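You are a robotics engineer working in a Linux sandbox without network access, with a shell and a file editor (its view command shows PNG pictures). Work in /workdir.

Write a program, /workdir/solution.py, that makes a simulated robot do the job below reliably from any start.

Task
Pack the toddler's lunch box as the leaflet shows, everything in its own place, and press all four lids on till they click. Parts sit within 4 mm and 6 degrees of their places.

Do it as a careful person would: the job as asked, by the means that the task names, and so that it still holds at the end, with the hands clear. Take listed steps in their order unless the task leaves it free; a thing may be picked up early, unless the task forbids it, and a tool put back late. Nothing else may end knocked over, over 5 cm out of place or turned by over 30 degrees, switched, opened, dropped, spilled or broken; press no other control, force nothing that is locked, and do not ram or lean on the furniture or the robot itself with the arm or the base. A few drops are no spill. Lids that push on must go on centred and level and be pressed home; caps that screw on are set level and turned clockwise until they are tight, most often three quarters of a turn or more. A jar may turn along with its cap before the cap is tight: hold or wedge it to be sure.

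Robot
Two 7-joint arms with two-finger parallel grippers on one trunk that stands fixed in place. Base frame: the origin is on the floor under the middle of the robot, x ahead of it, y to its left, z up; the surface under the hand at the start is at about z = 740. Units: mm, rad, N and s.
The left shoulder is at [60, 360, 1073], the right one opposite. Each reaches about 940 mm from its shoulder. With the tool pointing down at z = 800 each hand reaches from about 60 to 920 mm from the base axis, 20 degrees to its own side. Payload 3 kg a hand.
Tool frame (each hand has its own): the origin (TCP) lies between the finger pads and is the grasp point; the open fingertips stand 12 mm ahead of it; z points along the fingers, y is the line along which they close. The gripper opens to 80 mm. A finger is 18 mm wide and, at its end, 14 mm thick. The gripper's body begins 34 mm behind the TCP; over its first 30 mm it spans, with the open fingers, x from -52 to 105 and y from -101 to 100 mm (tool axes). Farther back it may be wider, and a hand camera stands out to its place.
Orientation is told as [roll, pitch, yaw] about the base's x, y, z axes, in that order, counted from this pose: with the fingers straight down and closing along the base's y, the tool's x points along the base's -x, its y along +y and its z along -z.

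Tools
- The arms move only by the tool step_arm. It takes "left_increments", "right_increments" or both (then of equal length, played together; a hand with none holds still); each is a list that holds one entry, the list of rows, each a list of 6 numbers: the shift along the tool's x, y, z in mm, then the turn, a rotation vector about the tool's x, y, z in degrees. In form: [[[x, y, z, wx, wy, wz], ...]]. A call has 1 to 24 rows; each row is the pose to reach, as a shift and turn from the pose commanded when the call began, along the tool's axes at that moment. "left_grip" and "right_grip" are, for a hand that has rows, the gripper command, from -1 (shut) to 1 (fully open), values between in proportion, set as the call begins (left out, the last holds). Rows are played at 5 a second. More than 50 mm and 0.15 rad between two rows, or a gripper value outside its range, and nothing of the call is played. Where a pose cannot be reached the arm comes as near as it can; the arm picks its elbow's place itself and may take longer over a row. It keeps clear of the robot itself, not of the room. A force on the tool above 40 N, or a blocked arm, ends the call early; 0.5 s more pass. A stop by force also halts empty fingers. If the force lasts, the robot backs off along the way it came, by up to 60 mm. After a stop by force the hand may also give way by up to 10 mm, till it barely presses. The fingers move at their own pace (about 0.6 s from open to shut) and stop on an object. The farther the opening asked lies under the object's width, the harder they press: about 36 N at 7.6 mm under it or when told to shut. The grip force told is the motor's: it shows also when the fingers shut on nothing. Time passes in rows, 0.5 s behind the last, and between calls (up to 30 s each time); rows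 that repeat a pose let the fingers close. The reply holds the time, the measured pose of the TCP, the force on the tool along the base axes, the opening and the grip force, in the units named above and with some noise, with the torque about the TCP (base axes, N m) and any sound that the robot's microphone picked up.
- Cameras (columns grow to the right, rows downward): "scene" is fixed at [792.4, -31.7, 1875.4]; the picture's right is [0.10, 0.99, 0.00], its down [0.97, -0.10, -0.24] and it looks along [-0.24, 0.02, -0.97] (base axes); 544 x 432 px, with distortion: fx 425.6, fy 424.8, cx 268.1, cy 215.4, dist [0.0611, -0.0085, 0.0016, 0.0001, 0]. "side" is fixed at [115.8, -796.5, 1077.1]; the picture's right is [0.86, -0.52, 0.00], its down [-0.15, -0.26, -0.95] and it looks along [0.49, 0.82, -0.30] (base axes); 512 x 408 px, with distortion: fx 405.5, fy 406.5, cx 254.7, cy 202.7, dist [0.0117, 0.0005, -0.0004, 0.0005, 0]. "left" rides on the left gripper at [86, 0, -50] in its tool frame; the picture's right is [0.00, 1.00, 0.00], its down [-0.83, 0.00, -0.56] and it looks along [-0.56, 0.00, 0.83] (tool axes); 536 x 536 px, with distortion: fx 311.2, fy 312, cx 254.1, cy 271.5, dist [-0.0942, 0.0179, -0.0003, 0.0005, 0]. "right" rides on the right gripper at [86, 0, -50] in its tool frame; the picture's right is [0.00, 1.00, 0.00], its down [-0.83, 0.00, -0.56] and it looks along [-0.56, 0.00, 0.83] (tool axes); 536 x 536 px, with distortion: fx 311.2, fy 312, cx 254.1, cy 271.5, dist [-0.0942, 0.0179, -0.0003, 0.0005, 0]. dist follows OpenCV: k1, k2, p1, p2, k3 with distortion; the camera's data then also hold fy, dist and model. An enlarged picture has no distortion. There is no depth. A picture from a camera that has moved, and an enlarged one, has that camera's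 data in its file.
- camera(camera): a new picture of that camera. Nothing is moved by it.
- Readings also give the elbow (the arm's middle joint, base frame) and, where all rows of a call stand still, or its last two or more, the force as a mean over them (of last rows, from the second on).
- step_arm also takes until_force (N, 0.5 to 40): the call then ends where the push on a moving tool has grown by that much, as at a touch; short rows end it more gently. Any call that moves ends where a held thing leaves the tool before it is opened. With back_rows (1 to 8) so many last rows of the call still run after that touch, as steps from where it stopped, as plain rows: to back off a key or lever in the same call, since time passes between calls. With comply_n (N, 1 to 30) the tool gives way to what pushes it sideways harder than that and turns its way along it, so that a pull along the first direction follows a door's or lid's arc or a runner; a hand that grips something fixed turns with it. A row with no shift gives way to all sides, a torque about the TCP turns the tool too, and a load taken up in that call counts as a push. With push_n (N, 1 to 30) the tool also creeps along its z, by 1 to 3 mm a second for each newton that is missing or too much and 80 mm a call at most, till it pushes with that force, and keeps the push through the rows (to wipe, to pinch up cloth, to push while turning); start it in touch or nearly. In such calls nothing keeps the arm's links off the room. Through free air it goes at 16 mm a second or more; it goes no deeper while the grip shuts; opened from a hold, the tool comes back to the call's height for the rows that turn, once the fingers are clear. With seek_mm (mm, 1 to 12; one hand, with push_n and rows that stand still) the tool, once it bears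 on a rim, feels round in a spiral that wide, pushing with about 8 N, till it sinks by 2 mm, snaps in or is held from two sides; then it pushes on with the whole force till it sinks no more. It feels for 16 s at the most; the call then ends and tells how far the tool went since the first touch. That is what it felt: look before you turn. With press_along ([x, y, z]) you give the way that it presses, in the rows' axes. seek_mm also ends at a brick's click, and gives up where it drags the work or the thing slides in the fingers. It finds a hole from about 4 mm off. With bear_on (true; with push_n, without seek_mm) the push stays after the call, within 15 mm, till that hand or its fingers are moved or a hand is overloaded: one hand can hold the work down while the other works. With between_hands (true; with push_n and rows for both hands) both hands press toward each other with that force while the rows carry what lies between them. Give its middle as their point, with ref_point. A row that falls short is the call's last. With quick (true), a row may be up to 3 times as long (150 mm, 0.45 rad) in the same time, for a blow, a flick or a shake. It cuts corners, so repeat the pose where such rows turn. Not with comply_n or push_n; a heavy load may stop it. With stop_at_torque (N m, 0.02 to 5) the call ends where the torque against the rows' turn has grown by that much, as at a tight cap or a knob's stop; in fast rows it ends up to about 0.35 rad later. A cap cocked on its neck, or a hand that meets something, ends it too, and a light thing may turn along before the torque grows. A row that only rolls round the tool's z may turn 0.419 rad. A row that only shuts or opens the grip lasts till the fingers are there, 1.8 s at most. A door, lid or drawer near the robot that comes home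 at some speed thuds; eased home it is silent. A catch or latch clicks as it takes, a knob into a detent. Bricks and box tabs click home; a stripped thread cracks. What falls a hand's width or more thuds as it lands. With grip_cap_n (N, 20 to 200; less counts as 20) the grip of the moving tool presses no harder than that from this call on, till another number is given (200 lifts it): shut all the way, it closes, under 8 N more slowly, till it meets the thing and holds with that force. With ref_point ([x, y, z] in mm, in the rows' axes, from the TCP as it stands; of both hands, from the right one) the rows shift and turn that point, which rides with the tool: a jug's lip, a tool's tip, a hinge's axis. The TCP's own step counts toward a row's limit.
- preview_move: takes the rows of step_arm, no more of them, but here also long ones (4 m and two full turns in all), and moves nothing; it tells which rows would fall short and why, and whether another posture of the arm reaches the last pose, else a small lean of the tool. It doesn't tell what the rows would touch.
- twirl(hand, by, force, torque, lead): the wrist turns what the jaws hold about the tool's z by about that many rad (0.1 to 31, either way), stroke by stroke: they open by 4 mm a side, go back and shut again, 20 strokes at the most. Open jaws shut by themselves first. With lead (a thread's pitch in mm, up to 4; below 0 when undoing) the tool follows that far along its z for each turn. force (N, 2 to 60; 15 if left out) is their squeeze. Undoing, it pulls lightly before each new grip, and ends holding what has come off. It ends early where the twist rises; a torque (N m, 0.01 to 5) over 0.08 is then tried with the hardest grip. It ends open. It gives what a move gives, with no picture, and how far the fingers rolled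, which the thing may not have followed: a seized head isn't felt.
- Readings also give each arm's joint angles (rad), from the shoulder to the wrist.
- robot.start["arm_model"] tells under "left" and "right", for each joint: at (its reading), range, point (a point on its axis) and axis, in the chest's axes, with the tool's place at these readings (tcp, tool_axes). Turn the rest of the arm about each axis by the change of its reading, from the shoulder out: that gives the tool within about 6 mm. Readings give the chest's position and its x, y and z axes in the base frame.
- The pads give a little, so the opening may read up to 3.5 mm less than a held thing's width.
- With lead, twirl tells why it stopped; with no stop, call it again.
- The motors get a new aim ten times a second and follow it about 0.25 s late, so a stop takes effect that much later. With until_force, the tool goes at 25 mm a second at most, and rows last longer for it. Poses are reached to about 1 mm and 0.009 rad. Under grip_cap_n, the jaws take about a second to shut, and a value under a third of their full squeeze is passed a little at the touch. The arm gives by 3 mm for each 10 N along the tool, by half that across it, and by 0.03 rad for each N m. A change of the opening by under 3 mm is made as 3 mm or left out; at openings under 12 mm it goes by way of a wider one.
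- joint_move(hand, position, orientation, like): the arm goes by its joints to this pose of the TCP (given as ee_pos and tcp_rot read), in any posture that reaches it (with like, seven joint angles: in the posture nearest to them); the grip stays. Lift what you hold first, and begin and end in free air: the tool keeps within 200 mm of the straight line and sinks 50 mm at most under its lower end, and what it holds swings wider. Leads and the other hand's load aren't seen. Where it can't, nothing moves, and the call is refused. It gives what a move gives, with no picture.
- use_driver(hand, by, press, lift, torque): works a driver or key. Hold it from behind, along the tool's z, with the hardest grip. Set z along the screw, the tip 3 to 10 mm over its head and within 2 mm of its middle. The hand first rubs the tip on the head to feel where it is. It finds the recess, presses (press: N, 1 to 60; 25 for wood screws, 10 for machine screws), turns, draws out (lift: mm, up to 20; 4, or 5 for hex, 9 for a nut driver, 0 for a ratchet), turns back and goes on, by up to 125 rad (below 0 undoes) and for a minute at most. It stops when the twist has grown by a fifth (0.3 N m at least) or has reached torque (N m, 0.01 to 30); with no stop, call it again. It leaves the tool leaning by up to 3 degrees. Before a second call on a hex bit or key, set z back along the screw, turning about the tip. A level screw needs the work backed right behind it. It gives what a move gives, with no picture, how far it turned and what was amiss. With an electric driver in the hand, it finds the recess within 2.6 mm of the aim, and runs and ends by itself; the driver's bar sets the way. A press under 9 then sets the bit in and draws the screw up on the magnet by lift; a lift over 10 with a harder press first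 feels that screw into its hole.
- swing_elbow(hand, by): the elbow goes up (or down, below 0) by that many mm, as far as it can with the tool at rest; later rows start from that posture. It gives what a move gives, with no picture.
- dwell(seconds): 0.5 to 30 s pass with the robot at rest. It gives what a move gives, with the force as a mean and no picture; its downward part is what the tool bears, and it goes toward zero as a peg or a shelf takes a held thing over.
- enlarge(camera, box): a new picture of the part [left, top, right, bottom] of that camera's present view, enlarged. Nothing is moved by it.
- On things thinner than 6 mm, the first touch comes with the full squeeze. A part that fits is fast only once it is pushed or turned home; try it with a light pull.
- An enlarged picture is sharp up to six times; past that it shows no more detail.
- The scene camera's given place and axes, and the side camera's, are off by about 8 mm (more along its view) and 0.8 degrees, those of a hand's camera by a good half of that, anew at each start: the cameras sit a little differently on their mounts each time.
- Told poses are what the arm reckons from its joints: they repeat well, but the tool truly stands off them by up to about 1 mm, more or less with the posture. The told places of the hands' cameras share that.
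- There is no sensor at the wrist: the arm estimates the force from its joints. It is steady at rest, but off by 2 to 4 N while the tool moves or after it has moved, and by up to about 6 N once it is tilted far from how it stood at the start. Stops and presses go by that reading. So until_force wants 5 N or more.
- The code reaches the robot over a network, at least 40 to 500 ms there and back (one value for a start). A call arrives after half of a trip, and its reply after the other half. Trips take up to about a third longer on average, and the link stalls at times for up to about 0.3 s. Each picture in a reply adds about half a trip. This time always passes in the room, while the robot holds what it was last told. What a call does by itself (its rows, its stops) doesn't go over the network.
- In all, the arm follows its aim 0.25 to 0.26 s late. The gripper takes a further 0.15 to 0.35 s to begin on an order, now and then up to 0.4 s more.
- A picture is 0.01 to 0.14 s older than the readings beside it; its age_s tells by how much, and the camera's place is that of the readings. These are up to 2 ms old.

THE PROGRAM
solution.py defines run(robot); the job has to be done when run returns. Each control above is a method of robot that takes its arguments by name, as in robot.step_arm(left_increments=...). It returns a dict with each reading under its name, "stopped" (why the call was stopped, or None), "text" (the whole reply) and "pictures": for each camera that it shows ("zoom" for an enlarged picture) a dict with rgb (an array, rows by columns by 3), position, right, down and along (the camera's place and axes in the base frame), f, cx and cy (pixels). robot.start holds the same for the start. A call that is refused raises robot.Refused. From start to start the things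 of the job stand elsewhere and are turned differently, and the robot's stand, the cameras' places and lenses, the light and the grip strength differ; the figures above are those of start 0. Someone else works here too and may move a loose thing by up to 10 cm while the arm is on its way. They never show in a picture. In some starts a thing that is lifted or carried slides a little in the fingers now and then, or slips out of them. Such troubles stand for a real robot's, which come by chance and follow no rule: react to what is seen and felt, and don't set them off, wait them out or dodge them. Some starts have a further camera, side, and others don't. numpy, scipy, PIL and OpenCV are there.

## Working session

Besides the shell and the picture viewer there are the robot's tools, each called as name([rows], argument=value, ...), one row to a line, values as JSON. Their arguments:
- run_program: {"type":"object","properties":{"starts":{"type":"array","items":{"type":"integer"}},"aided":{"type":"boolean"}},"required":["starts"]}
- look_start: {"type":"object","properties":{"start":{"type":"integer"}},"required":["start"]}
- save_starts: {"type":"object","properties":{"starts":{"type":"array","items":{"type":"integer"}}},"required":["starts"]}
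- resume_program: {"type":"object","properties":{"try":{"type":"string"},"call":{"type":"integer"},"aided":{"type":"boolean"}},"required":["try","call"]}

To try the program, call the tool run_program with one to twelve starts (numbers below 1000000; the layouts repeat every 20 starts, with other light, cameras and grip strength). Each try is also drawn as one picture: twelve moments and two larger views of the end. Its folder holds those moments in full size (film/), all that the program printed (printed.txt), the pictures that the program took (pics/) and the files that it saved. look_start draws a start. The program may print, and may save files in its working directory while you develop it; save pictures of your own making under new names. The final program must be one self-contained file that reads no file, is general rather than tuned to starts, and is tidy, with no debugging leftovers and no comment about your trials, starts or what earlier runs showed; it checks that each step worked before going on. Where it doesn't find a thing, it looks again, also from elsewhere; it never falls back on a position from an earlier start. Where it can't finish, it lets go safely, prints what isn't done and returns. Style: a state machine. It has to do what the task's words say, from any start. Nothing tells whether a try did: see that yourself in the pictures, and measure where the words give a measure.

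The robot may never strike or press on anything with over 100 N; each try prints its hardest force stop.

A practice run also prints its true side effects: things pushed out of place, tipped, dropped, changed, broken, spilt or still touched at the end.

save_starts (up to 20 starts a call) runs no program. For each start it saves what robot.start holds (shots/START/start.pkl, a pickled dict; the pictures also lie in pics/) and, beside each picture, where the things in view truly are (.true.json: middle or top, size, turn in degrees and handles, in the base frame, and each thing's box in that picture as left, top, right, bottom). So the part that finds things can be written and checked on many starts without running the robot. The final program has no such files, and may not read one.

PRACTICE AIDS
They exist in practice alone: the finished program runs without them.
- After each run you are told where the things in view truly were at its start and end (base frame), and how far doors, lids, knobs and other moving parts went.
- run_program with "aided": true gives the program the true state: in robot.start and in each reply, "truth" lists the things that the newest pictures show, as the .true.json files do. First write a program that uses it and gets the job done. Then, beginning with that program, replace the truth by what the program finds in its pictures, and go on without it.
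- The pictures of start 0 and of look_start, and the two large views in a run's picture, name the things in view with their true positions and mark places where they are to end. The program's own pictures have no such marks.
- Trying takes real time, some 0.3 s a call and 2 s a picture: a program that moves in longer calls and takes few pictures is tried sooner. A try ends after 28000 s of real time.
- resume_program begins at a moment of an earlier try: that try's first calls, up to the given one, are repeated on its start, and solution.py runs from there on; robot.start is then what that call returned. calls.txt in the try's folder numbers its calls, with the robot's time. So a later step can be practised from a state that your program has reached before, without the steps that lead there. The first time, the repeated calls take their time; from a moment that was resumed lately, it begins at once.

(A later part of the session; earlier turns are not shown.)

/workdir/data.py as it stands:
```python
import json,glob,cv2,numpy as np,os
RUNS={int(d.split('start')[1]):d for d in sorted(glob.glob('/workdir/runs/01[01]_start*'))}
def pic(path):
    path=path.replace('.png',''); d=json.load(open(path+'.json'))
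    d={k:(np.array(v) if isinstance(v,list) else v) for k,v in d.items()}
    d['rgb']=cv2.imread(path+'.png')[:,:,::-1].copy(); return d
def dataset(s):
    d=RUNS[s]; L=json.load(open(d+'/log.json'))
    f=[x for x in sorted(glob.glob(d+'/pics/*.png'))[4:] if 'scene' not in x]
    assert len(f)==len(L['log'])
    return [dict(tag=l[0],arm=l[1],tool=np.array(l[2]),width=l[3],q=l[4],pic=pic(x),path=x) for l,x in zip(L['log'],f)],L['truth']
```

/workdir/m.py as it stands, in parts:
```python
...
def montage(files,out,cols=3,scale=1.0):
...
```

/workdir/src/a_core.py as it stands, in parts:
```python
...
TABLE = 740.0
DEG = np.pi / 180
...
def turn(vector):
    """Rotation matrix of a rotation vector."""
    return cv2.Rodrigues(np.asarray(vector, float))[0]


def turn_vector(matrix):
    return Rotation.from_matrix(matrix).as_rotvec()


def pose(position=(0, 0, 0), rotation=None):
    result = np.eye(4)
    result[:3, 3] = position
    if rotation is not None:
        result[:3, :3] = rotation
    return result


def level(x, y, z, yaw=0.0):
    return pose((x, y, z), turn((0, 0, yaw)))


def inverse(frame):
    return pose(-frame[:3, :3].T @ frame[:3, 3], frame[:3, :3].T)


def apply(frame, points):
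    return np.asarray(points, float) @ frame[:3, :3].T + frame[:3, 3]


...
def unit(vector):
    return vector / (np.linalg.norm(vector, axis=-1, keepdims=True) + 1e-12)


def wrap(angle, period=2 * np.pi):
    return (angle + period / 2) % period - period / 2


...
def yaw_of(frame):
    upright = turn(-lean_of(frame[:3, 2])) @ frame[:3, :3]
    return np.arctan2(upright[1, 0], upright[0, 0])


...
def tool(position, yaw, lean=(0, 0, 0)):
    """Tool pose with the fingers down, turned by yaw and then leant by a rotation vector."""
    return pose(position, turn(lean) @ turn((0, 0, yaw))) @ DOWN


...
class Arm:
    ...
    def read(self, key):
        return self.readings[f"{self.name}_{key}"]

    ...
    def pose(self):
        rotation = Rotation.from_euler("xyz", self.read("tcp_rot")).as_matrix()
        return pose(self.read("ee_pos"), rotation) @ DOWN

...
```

View /workdir/a.png

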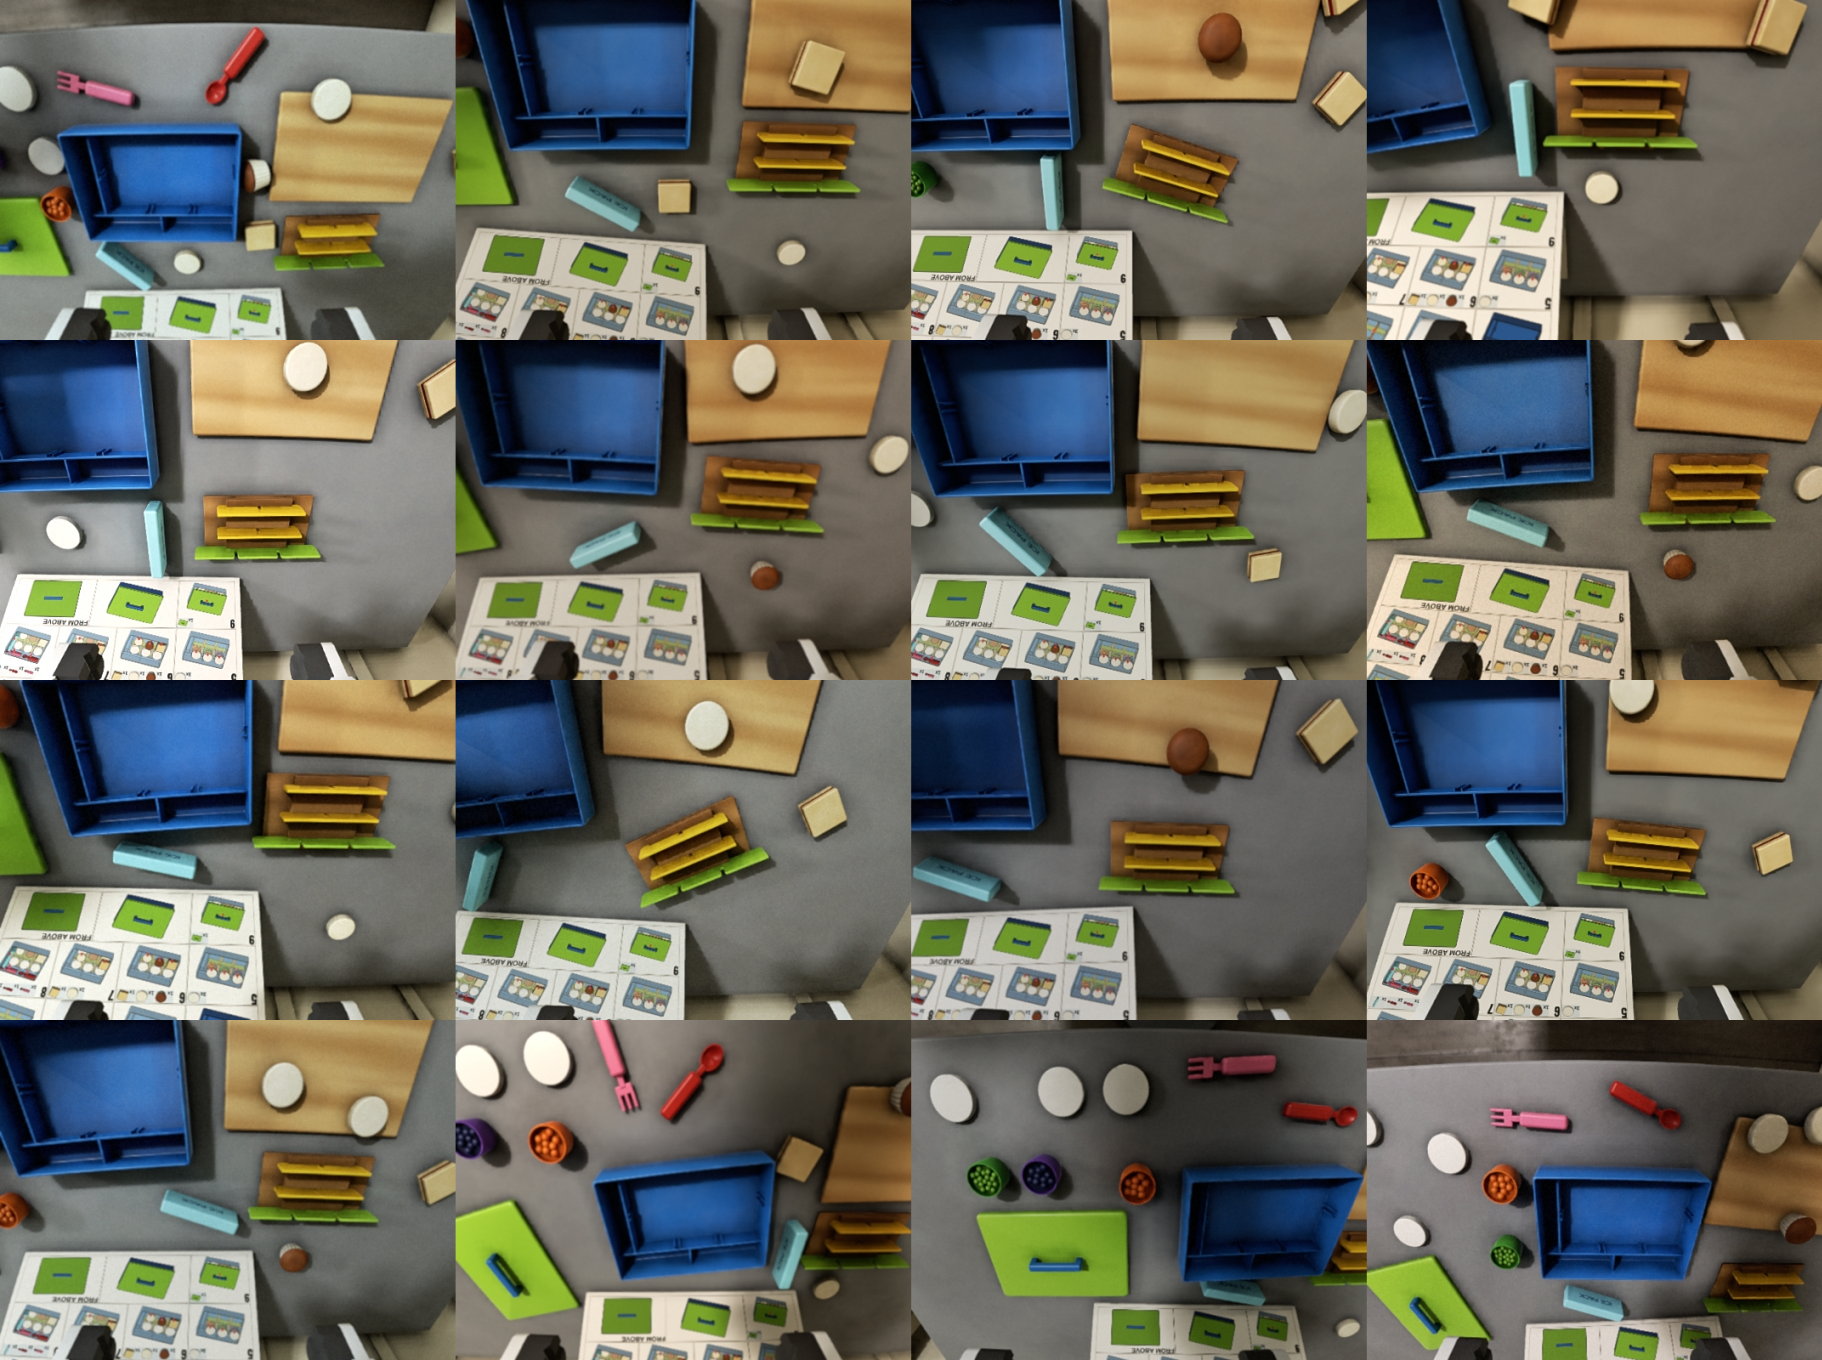

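```bash
cd /workdir; cat > src/b_shapes.py <<'E'


# ----------------------------------------------------------------------------- the parts

def ring(length, width, radius, z, steps=6):
    """A rectangle with round corners (a circle if the radius is half its size) at height z."""
    angles = np.linspace(0, np.pi / 2, steps)
    corners = []
    for quarter, (sx, sy) in enumerate([(1, 1), (-1, 1), (-1, -1), (1, -1)]):
        a = angles + quarter * np.pi / 2
        corners.append(np.c_[sx * (length / 2 - radius) + radius * np.cos(a),
                             sy * (width / 2 - radius) + radius * np.sin(a), np.full(steps, z)])
    return np.vstack(corners)


def circle(radius, z):
    return ring(2 * radius, 2 * radius, radius, z, 13)


def slab(length, width, height, corner, edge, at=(0, 0, 0)):
    """Surface points of an upright block or disc with rounded edges, its foot at `at`."""
    rings = []
    for angle in np.linspace(0, np.pi / 2, 4):
        inset, rise = edge * (1 - np.cos(angle)), edge * (1 - np.sin(angle))
        for z in (rise, height - rise):
            rings.append(ring(length - 2 * inset, width - 2 * inset, max(corner - inset, 0), z,
                              13 if corner > 10 else 4))
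    return np.vstack(rings) + at


def block(x, y, z):
    """A box given by its extents, as (middle, half size, corner radius)."""
    bounds = np.array([x, y, z], float)
    return bounds.mean(1), np.ptp(bounds, axis=1) / 2, 0.0


def upright_block(length, width, height, radius=0.0):
    return np.array([0, 0, height / 2]), np.array([length, width, height]) / 2, radius


@dataclass(eq=False)
class Kind:
    """A sort of thing. Its frame stands in the middle of its foot, x along its length."""
    name: str
    colour: str
    size: tuple                                 # length, width, height
    symmetry: int                               # equal turns about z; 0 for round
    hulls: list                                 # convex bodies: (points, colour)
    faces: list = field(default_factory=list)   # flat faces, anticlockwise: (points, colour)
    blocks: list = None                         # solid volumes, for clearance and hiding
    count: int = 1
    may_lean: bool = False

    def __post_init__(self):
        if self.blocks is None:
            self.blocks = [upright_block(*self.size, 0.0 if self.symmetry else self.size[0] / 2)]
        self.points = np.vstack([points for points, _ in self.hulls or self.faces])
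        self.middle = np.array([0, 0, self.size[2] / 2])


def top_face(length, width, corner, z, colour):
    return ring(length, width, corner, z, 13 if corner > 10 else 4), colour


def make_pot(colour):
    return Kind(f"{colour} pot", colour, (50, 50, 38), 0, [(slab(50, 50, 38, 25, 0.5), colour)])


def make_divider(name, colour, length, count):
    body = np.vstack([ring(length - 8, 4, 0, 0, 1), ring(length, 4, 0, 5, 1), ring(length, 4, 0, 36, 1)])
    return Kind(name, colour, (length, 4, 36), 2, [(body, colour)], count=count)


def make_cutlery(name, colour, length, head, width):
    handle = slab(62, 16, 16, 3, 3, (31 - length / 2, 0, 0))
    return Kind(name, colour, (length, width, 16), 1, [(handle, colour), (head, colour)])


def make_sandwich():
    jam = np.array([[24.5, -22, 9], [24.5, 22, 9], [24.5, 22, 13], [24.5, -22, 13]])
    faces = [(apply(level(0, 0, 0, k * np.pi / 2), jam), "jam") for k in range(4)]
    return Kind("sandwich", "bread", (50, 50, 22), 4, [(slab(50, 50, 22, 3, 2.5), "bread")], faces,
                count=2, may_lean=True)


def make_muffin():
    dome = [circle(25 * np.cos(a), 27 + 14 * np.sin(a)) for a in np.radians([0, 15, 30, 45, 60, 75, 88])]
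    case = np.vstack([circle(18.5, 0), circle(24.5, 26)])
    return Kind("muffin", "brown", (50, 50, 41), 0, [(np.vstack(dome), "brown"), (case, "white")], may_lean=True)


FLOOR, PARTITION, RIM = 4.0, 40.0, 56.0
BOX = Kind("lunch box", "blue", (172, 238, RIM), 1, [(slab(172, 238, RIM, 5, 1), "blue")], blocks=[
    block((-86, -83), (-119, 119), (0, RIM)), block((83, 86), (-119, 119), (0, RIM)),
    block((-86, 86), (-119, -116), (0, RIM)), block((-86, 86), (116, 119), (0, RIM)),
    block((47, 50), (-116, 116), (0, PARTITION)), block((-83, 47), (-90, -87), (0, PARTITION)),
    block((50, 83), (-1.5, 1.5), (0, PARTITION))])
COVER = Kind("box lid", "lime", (250, 186, 38), 2,
             [(slab(250, 186, 11, 6, 3), "lime")],
             blocks=[upright_block(250, 186, 11), block((-45, 45), (-7, 7), (11, 38))])
LONG_DIVIDER = make_divider("long divider", "lime", 201, 1)
SHORT_DIVIDER = make_divider("short divider", "yellow", 128, 2)
ORANGE_POT, GREEN_POT, PURPLE_POT = (make_pot(colour) for colour in ("orange", "green", "purple"))
POT_LID = Kind("pot lid", "white", (57, 57, 11), 0, [(slab(57, 57, 11, 28.5, 1.5), "white")],
               [top_face(56, 56, 28, 10.5, "white")], count=3, may_lean=True)
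RICE_CAKE = Kind("rice cake", "white", (50, 50, 16), 0, [(slab(50, 50, 16, 25, 3), "white")],
                 [top_face(48, 48, 24, 15, "white")], count=2, may_lean=True)
SANDWICH = make_sandwich()
MUFFIN = make_muffin()
ICE_PACK = Kind("ice pack", "ice", (118, 20, 46), 2, [(slab(118, 20, 46, 3, 3), "ice")])
FORK = make_cutlery("fork", "pink", 104, slab(32, 22, 5, 2, 2, (36, 0, 5)), 22)
SPOON = make_cutlery("spoon", "red", 105, np.vstack([circle(11.5, 11), circle(6, 5)]) * (1.3, 1, 1) + (37.5, 0, 0), 23)
BOARD = Kind("cutting board", "wood", (230, 160, 10), 2, [(slab(230, 160, 10, 3, 2), "wood")])
E
cat > src/c_vision.py <<'E'


# ----------------------------------------------------------------------------- seeing

# colour: middle of its hues, their half range, least and greatest saturation
COLOURS = {
    "blue": (216, 14, 0.45, 2), "lime": (79, 15, 0.45, 2), "green": (110, 20, 0.4, 2),
    "yellow": (46, 11, 0.68, 2), "orange": (19, 11, 0.68, 2), "brown": (20, 11, 0.48, 2),
    "red": (2, 11, 0.5, 2), "jam": (358, 22, 0.42, 2), "pink": (338, 17, 0.25, 0.8),
    "purple": (255, 30, 0.35, 2), "ice": (187, 20, 0.17, 0.65), "wood": (35, 11, 0.3, 0.75),
    "bread": (42, 13, 0.16, 0.7), "white": (45, 400, -1, 0.3),
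}


def hand_blocks(opening):
    """The gripper's pads, fingers and body in the tool frame."""
    half = opening / 2
    blocks = [block((-32, 32), (-101, 101), (-64, -34))]
    for s in (-1, 1):
        blocks += [block((-9, 9), (s * half, s * (half + 14)), (-9, 12)),
                   block((-11, 11), (s * (half + 4), s * (half + 21)), (-16, -9)),
                   block((-11, 11), (s * (half + 8), s * (half + 27)), (-34, -16))]
    return blocks


def hidden(eye, points, frame, blocks, swell=0.0):
    """Which points a set of blocks hides from the eye."""
    start = apply(inverse(frame), eye)
    rays = apply(inverse(frame), points) - start + 1e-9
    result = np.zeros(len(points), bool)
    for middle, half, radius in blocks:
        half = half + swell - radius * np.array([0.1, 0.1, 0])
        near, far = (middle - half - start) / rays, (middle + half - start) / rays
        enter, leave = np.minimum(near, far).max(1), np.maximum(near, far).min(1)
        result |= (enter < leave) & (leave > 0) & (enter < 1 - (1.5 + 2 * swell) / np.linalg.norm(rays, axis=1))
    return result


class View:
    """A hand camera's picture with the pose of the camera and of its tool."""

    def __init__(self, picture, tool_pose, opening, mount, balance):
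        axes = np.array([picture["right"], picture["down"], picture["along"]]).T
        self.told = pose(picture["position"], turn(turn_vector(axes)))
        self.tool, self.opening = tool_pose, opening
        self.focal = np.array([picture["f"], picture.get("fy", picture["f"])])
        self.centre = np.array([picture["cx"], picture["cy"]])
        self.dist = np.array(picture.get("dist", np.zeros(5)), float)
        self.raw = picture["rgb"]
        self.limit = np.array(self.raw.shape[1::-1]) - 1
        self.remount(mount)
        self.rebalance(balance)

    def remount(self, mount):
        self.frame = self.told @ pose(mount[:3], turn(mount[3:]))
        self.eye = self.frame[:3, 3]

    def rebalance(self, balance):
        self.image = cv2.GaussianBlur((self.raw / balance).astype(np.float32), (0, 0), 0.8)
        self.hsv = cv2.cvtColor(self.image / 255, cv2.COLOR_RGB2HSV)
        self.maps = {}

    def project(self, points):
        """Pixels and depths of points in the base frame."""
        local = (points - self.eye) @ self.frame[:3, :3]
        depth = np.maximum(local[:, 2], 1.0)
        x, y = np.clip(local[:, :2] / depth[:, None], -1.5, 1.5).T
        k1, k2, p1, p2, k3 = self.dist
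        r = x * x + y * y
        gain = 1 + r * (k1 + r * (k2 + r * k3))
        bent = np.c_[x * gain + 2 * p1 * x * y + p2 * (r + 2 * x * x), y * gain + p1 * (r + 2 * y * y) + 2 * p2 * x * y]
        return bent * self.focal + self.centre, depth

    def sees(self, points, margin=4):
        """Which points lie in the picture and not behind the robot's own hand."""
        pixels, depth = self.project(points)
        inside = (depth > 20) & np.all((pixels > margin) & (pixels < self.limit - margin), axis=1)
        return inside & ~hidden(self.eye, points, self.tool, hand_blocks(self.opening), 1.0)

    def sample(self, image, pixels):
        return cv2.remap(image, pixels.astype(np.float32), None, cv2.INTER_LINEAR, borderMode=cv2.BORDER_REPLICATE)

    def likeness(self, colour):
        """For each pixel, from 0 to 1, how well it has this colour."""
        if colour not in self.maps:
            middle, spread, least, most = COLOURS[colour]
            hue, saturation, value = cv2.split(self.hsv)
            terms = [(spread - abs(wrap(hue - middle, 360))) / 6, (saturation - least) / 0.12,
                     (most - saturation) / 0.12, (value - 0.04) / 0.04]
            self.maps[colour] = np.clip(np.min(terms, axis=0) + 0.5, 0, 1).astype(np.float32)
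        return self.maps[colour]

    def contrast(self, colour):
        """A map that falls where a thing of this colour ends; pale things end where it gets darker."""
        if colour not in ("white", "bread"):
            return self.likeness(colour)
        if (colour, "pale") not in self.maps:
            self.maps[colour, "pale"] = 1.5 * np.log(self.hsv[..., 2] + 0.05) + self.likeness(colour)
        return self.maps[colour, "pale"]


def along_polygon(corners, spacing):
    """Evenly spread points on a closed polygon, and its direction at each."""
    sides = np.roll(corners, -1, axis=0) - corners
    lengths = np.linalg.norm(sides, axis=1)
    ends = np.cumsum(lengths)
    marks = np.arange(spacing / 2, ends[-1], spacing)
    index = np.searchsorted(ends, marks)
    direction = unit(sides[index])
    return corners[index] + direction * (marks - ends[index] + lengths[index])[:, None], direction


def outline(kind, frame, view, screens=()):
    """The edges that a thing should show: per colour, its points, their pixels, outward normals and depths."""
    eye = apply(inverse(frame), view.eye)
    gaze = unit(kind.points.mean(0) - eye)
    across = unit(np.cross(gaze, [0.31, 0.95, 0.05]))
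    axes = np.array([across, np.cross(gaze, across), gaze]).T

    def flat(points):
        local = (points - eye) @ axes
        return (100 * local[:, :2] / np.maximum(local[:, 2:], 1.0)).astype(np.float32)

    loops = [(points[cv2.convexHull(flat(points), returnPoints=False)[::-1, 0]], colour) for points, colour in kind.hulls]
    bodies = len(loops)
    for points, colour in kind.faces:
        normal = unit(np.cross(points - points[0], np.roll(points, -1, axis=0) - points[0]).sum(0))
        if normal @ unit(eye - points.mean(0)) > 0.25:
            loops.append((points, colour))
    result = []
    for number, (corners, colour) in enumerate(loops):
        points, direction = along_polygon(corners, np.clip(max(kind.size) / 30, 2.0, 4.0))
        placed = apply(frame, points)
        keep = view.sees(placed)
        for other in range(bodies):
            if number < bodies and other != number:
                border = flat(loops[other][0])
                sides = unit(np.roll(border, -1, axis=0) - border)
                offsets = flat(points)[:, None] - border
                keep &= (offsets[..., 1] * sides[:, 0] - offsets[..., 0] * sides[:, 1]).max(1) > 0.05
        for screen in screens:
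            keep &= ~hidden(view.eye, placed, screen.frame, screen.kind.blocks, 0.5)
        if keep.any():
            pixels, depth = view.project(placed[keep])
            tangent = unit(view.project(apply(frame, points[keep] + 0.2 * direction[keep]))[0] - pixels)
            result.append((colour, points[keep], pixels, np.c_[-tangent[:, 1], tangent[:, 0]], depth))
    return result


def match(kind, frame, view, reach, screens=()):
    """Finds, within reach (mm) of each outline point, the edge in the picture.

    Returns rows of: the point (3), its edge's pixel (2), the normal (2), mm per pixel, the edge's
    clearness from 0 to 1, and its offset in pixels.
    """
    found = [np.zeros((0, 10))]
    for colour, points, pixels, normals, depth in outline(kind, frame, view, screens):
        scale = depth / view.focal[0]
        span = np.clip(reach / scale, 2.0, 40.0)
        steps = np.arange(-int(span.max()) - 4, int(span.max()) + 5.0)
        line = pixels[:, None] + normals[:, None] * steps[:, None]
        aside = 1.3 * normals[:, None, ::-1] * (1, -1)
        colours = sum(view.sample(view.image, line + k * aside) for k in (-1, 0, 1)) / 3
        inside = view.sample(view.contrast(colour), line)
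        slope = np.linalg.norm(colours[:, 2:] - colours[:, :-2], axis=2) / 2
        slope, before, after = slope[:, 2:-2], slope[:, 1:-3], slope[:, 3:-1]
        light = (colours[:, 1:-5] + colours[:, 5:-1]).max(2) / 2 + 25
        fall = np.clip((inside[:, :-6] + inside[:, 1:-5] - inside[:, 5:-1] - inside[:, 6:]) / 2, 0, 1)
        clear = np.minimum(slope / light / 0.05, 1) * (0.2 + 0.8 * np.minimum(2 * fall, 1))
        offset = steps[3:-3] + np.clip((before - after) / (2 * (before + after - 2 * slope) - 1e-6), -0.5, 0.5)
        peak = (slope >= before) & (slope > after) & (abs(offset) <= span[:, None])
        merit = peak * clear * (slope / light) ** 0.3 * np.exp(-(offset / span[:, None]) ** 2)
        best = np.arange(len(points)), merit.argmax(1)
        found.append(np.c_[points, pixels + normals * offset[best][:, None], normals, scale,
                           clear[best] * peak[best], offset[best]])
    return np.vstack(found)


def misses(edges, frame, view):
    """How far, in pixels, a thing's outline lies from the edges found."""
    return ((view.project(apply(frame, edges[:, :3]))[0] - edges[:, 3:5]) * edges[:, 5:7]).sum(1)


def adjust(residuals, nudges, weights, tolerance, prior):
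    """Robust Gauss-Newton: the small change of parameters that makes residuals and prior least."""
    change = np.zeros(len(nudges))
    base, base_prior = residuals(change), prior(change)
    trials = np.diag(nudges)
    slopes = np.array([residuals(trial) - base for trial in trials]).T
    prior_slopes = np.array([prior(trial) - base_prior for trial in trials]).T
    for _ in range(6):
        weight = weights / (1 + ((base + slopes @ change) / tolerance) ** 2) ** 2
        normal = slopes.T @ (slopes * weight[:, None]) + prior_slopes.T @ prior_slopes + 1e-7 * np.eye(len(change))
        change = -np.linalg.solve(normal, slopes.T @ (weight * base) + prior_slopes.T @ base_prior)
    return change * nudges


def moved(frame, change, about):
    """A frame shifted by change[:3] and turned by change[3:] about a point of its own."""
    pivot, rotation = apply(frame, about), turn(change[3:])
    return pose(pivot + change[:3] - rotation @ pivot, rotation) @ frame


@dataclass(eq=False)
class Thing:
    kind: Kind
    frame: np.ndarray
    score: float = 0.0      # the share of its outline that the pictures bear out
    seen: int = 0           # how many outline points were in view

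    @property
    def middle(self):
        return apply(self.frame, self.kind.middle)


def fit(kind, frame, views, prior, reaches=(8, 6, 4, 3, 2, 1.5), screens=()):
    """Moves a thing from this frame until its outline lies on the edges in the views.

    prior(frame) gives further residuals that say where the thing can be.
    """
    for reach in reaches:
        sets = [(match(kind, frame, view, reach, screens), view) for view in views]
        edges = np.vstack([found for found, _ in sets])
        if len(edges) < 8:
            return Thing(kind, frame)
        change = adjust(
            lambda c: np.concatenate([misses(found, moved(frame, c, kind.middle), view) for found, view in sets]),
            np.array([0.05] * 3 + [0.001] * 3), 0.3 * edges[:, 8], np.maximum(0.6 * reach / edges[:, 7], 1.2),
            lambda c: prior(moved(frame, c, kind.middle)))
        frame = moved(frame, change, kind.middle)
    edges = np.vstack([match(kind, frame, view, 2.0, screens) for view in views])
    near = abs(edges[:, 9]) < np.maximum(1.0 / edges[:, 7], 1.2)
    return Thing(kind, frame, float((near * edges[:, 8]).sum() / max(len(edges), 30)), len(edges))


def standing(height=TABLE, slack=0.3):
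    """Prior for a thing that stands level at a known height."""
    return lambda frame: np.r_[(frame[2, 3] - height) / slack, frame[:2, 2] / 0.001]


def calibrate(views, box_frame):
    """The error of a hand camera's told pose, and the box's frame, from views of the box."""
    mount = np.zeros(6)
    spread = np.array([5, 5, 5, 0.01, 0.01, 0.01])

    def placed(change):
        for view in views:
            view.remount(mount + change[:6])
        return moved(box_frame, np.r_[change[6:8], 0, 0, 0, change[8]], np.zeros(3))

    def residuals(change):
        frame = placed(change)
        return np.concatenate([misses(found, frame, view) for found, view in sets])

    for reach in (14, 10, 6, 4, 3, 2, 2):
        sets = [(match(BOX, box_frame, view, reach), view) for view in views]
        edges = np.vstack([found for found, _ in sets])
        change = adjust(residuals, np.array([0.05] * 3 + [2e-4] * 3 + [0.05, 0.05, 5e-4]), 0.3 * edges[:, 8],
                        np.maximum(0.6 * reach / edges[:, 7], 1.0), lambda c: (mount + c[:6]) / spread)
        box_frame = placed(change)
        mount = mount + change[:6]
    return mount, box_frame


def table_colour(views):
    """The colour cast of a camera: the tint of the grey table top in its pictures."""
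    tints = []
    for view in views:
        pixels = view.raw[:int(0.6 * view.limit[1]):4, ::4].reshape(-1, 3).astype(float)
        top = pixels.max(1)
        grey = (np.ptp(pixels, axis=1) < 0.35 * top) & (top > 60) & (top < 190)
        tints.append(pixels[grey] / pixels[grey].mean(1, keepdims=True))
    return np.median(np.vstack(tints), axis=0)
E
cat > vt.py <<'E'
import glob,pickle,os,time
exec(''.join(open(f).read() for f in sorted(glob.glob('/workdir/src/[abc]_*.py'))))
from data import *; from m import montage
def draw(view,things,pad=25,size=330,screens=(),reach=2,box=None):
    K=4; pts=[]
    for t in things: pts.append(view.project(apply(t.frame,t.kind.points))[0])
    pts=np.vstack(pts).clip(0,535); c=(pts.min(0)+pts.max(0))/2; h=np.ptp(pts,axis=0).max()/2*1.15+6
    if box is not None: c,h=np.array(box[:2]),box[2]
    k=size/(2*h); M=np.array([[k,0,size/2-k*c[0]],[0,k,size/2-k*c[1]]])
    im=cv2.warpAffine(view.raw[:,:,::-1].copy(),M,(size,size),flags=cv2.INTER_CUBIC)
    for t in things:
        e=match(t.kind,t.frame,view,reach,screens)
        if not len(e): continue
        uv=view.project(apply(t.frame,e[:,:3]))[0]@M[:,:2].T+M[:,2]
        for u,r in zip(uv,e):
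            good=abs(r[9])<max(1/r[7],1.2) and r[8]>.5
            cv2.circle(im,tuple((u*16).round().astype(int)),14,(0,255,0) if good else (255,0,255),-1,cv2.LINE_AA,4)
    cv2.putText(im,' '.join('%.2f'%t.score for t in things),(3,14),0,.5,(0,255,255),1)
    return im
def boxtruth(T):
    t=T[0]; return level(*t['centre'][:2],TABLE,wrap((t['yaw']+90)*DEG,np.pi))
def views_of(s):
    D,T=dataset(s); B=boxtruth(T); res={}
    for arm in('left','right'):
        E=[e for e in D if e['arm']==arm]
        for e in E: e['view']=View(e['pic'],e['tool'],e['width'],np.zeros(6),np.ones(3))
        cal=[e['view'] for e in E if e['tag']=='calib']; bal=table_colour(cal)
        for e in E: e['view'].rebalance(bal)
        mount,bf=calibrate(cal,B)
        for e in E: e['view'].remount(mount)
        res[arm]=(mount,bf,bal)
    return D,T,res
E
cat > t1.py <<'E'
from vt import *
np.set_printoptions(precision=1,suppress=True,linewidth=200)
for s in RUNS:
    t0=time.time(); D,T,res=views_of(s); B=boxtruth(T); o=''
    for arm,(m,bf,bal) in res.items():
        th=[fit(BOX,bf,[e['view']],standing(slack=5),(3,2,1.5)) for e in D if e['arm']==arm and e['tag']=='calib']
        o+=' | %s %s err %s %.2f sc %s'%(m[:3],m[3:]*1000,(bf-B)[:2,3],(yaw_of(bf)-yaw_of(B))/DEG,' '.join('%.2f/%.1f'%(t.score,np.linalg.norm((t.frame-bf)[:3,3])) for t in th))
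    print(s,o,'%.1fs'%(time.time()-t0))
montage([draw(e['view'],[Thing(BOX,res[e['arm']][1])],size=640) for e in D if e['tag']=='calib'][:3],'a.png',3)
E
python3 t1.py
```

```text
26  | [ 1.2  3.1 -1.2] [-3.8  3.1  1.1] err [-1.8  0. ] -0.20 sc 0.92/0.1 0.88/0.4 0.78/0.9 | [-0.   1.1 -2.3] [ 6.3 -2.5 -0.3] err [0.1 0.3] -0.74 sc 0.86/0.3 0.93/0.3 0.84/0.5 1.0s
20  | [ 0.5  2.2 -1.4] [4.  6.8 4.8] err [-1.8 -1.2] -0.02 sc 0.95/0.2 0.98/0.2 0.84/0.6 | [ 0.3 -1.3 -4.8] [-4.2  2.3  1.2] err [-0.3 -0.1] -0.32 sc 0.87/0.7 0.90/0.2 0.79/0.2 0.9s
21  | [-1.7 -0.5 -1.2] [ 1.7 -2.8 -1.1] err [-0.4  0.6] -0.81 sc 0.99/0.1 0.94/0.1 0.74/0.3 | [ 2.3  3.  -4.4] [-1.   1.8  0.4] err [ 0.6 -0.1] -0.51 sc 0.98/1.2 0.87/0.4 0.91/0.6 0.8s
22  | [ 2.9 -1.1  4.4] [-8.3 -8.2  1.3] err [-1.7  1.2] -1.01 sc 0.96/0.7 0.98/0.1 0.91/2.0 | [1.2 5.1 3.1] [-1.6  2.   3.2] err [0.6 2. ] -0.35 sc 0.89/1.6 0.84/1.4 0.89/0.4 0.8s
23  | [ 8.4  4.3 -9.3] [ 3.1  6.  -1.4] err [ 0.4 -0.8] 0.04 sc 0.96/1.0 0.96/0.3 0.97/2.4 | [-1.7  6.8 -1.1] [6.8 1.8 2.2] err [0.3 0. ] -0.19 sc 0.90/1.2 0.97/1.0 0.99/0.4 0.9s
24  | [-0.1  6.4 -8.7] [ 5.1 -2.6 -2.4] err [-0.2 -1.2] -0.14 sc 0.93/1.4 0.95/0.4 0.95/2.5 | [ 3.5  0.  -3.4] [4.6 1.5 0.6] err [-0.2  0.6] -0.75 sc 0.75/0.4 0.97/0.2 0.96/0.4 0.9s
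25  | [-3.6 -4.3  1.8] [3.4 0.5 4.7] err [1.8 0.4] -0.32 sc 0.94/0.2 0.99/0.4 0.93/3.1 | [-1.8 -1.8  5.6] [-6.8  0.8  2.8] err [ 0.4 -0.1] -0.13 sc 0.84/0.4 0.96/0.3 0.92/1.5 0.8s
27  | [-0.2  4.1 -1.8] [-3.8  1.6  0.4] err [ 1.  -0.7] -0.05 sc 0.93/0.4 1.00/0.2 0.79/0.4 | [ 2.2 -4.1  2.9] [-5.  -3.2 -3.3] err [ 0.4 -0.4] -0.77 sc 0.93/0.2 0.91/0.3 0.85/0.2 0.8s
28  | [ 2.6 -1.7 -1.2] [-1.1  0.9 -0.7] err [ 1.2 -1. ] 0.54 sc 0.96/0.1 0.93/0.1 0.94/3.7 | [ 0.3 -3.1  6.6] [-7.4 -0.4 -3.9] err [ 0.5 -1.4] 0.60 sc 0.83/0.8 0.99/0.4 0.88/2.2 0.9s
29  | [-4.8  0.2  4.7] [-1.   0.4  2.8] err [2.4 0.2] 0.51 sc 1.00/0.7 0.93/0.2 0.93/2.0 | [-0.5 -0.2 -1.2] [-2.3  0.5 -1.2] err [0.3 0.3] -0.65 sc 0.94/3.7 0.91/0.1 0.79/0.2 0.9s
31  | [ 1.6 -2.4  7.9] [-1.2  3.7 -0.1] err [ 0.9 -0.2] -0.89 sc 0.91/0.3 0.99/0.3 0.95/1.6 | [-3.4 -0.1 -1.6] [ 4.7 -0.1  1.9] err [-0.  -0.1] -1.03 sc 0.75/0.6 0.95/0.2 0.97/1.5 0.9s
34  | [ 2.7  5.8 -1.7] [-0.5 -2.3 -1.6] err [0.3 1.9] -0.57 sc 0.95/0.9 0.99/0.9 0.95/3.3 | [4.8 4.5 5.2] [-6.   0.4 -1.2] err [0.4 1.5] -0.26 sc 0.93/1.2 0.98/0.8 0.90/0.7 1.0s
38  | [ 1.3  2.3 -6.7] [0.2 5.5 0.9] err [-0.2 -0.8] -0.18 sc 0.94/0.2 0.93/0.5 0.82/0.6 | [-3.1  3.5 -6.8] [ 1.4 -6.5 -3.1] err [-0.7  0.1] -0.63 sc 0.90/1.7 0.86/0.2 0.85/0.3 1.0s
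```

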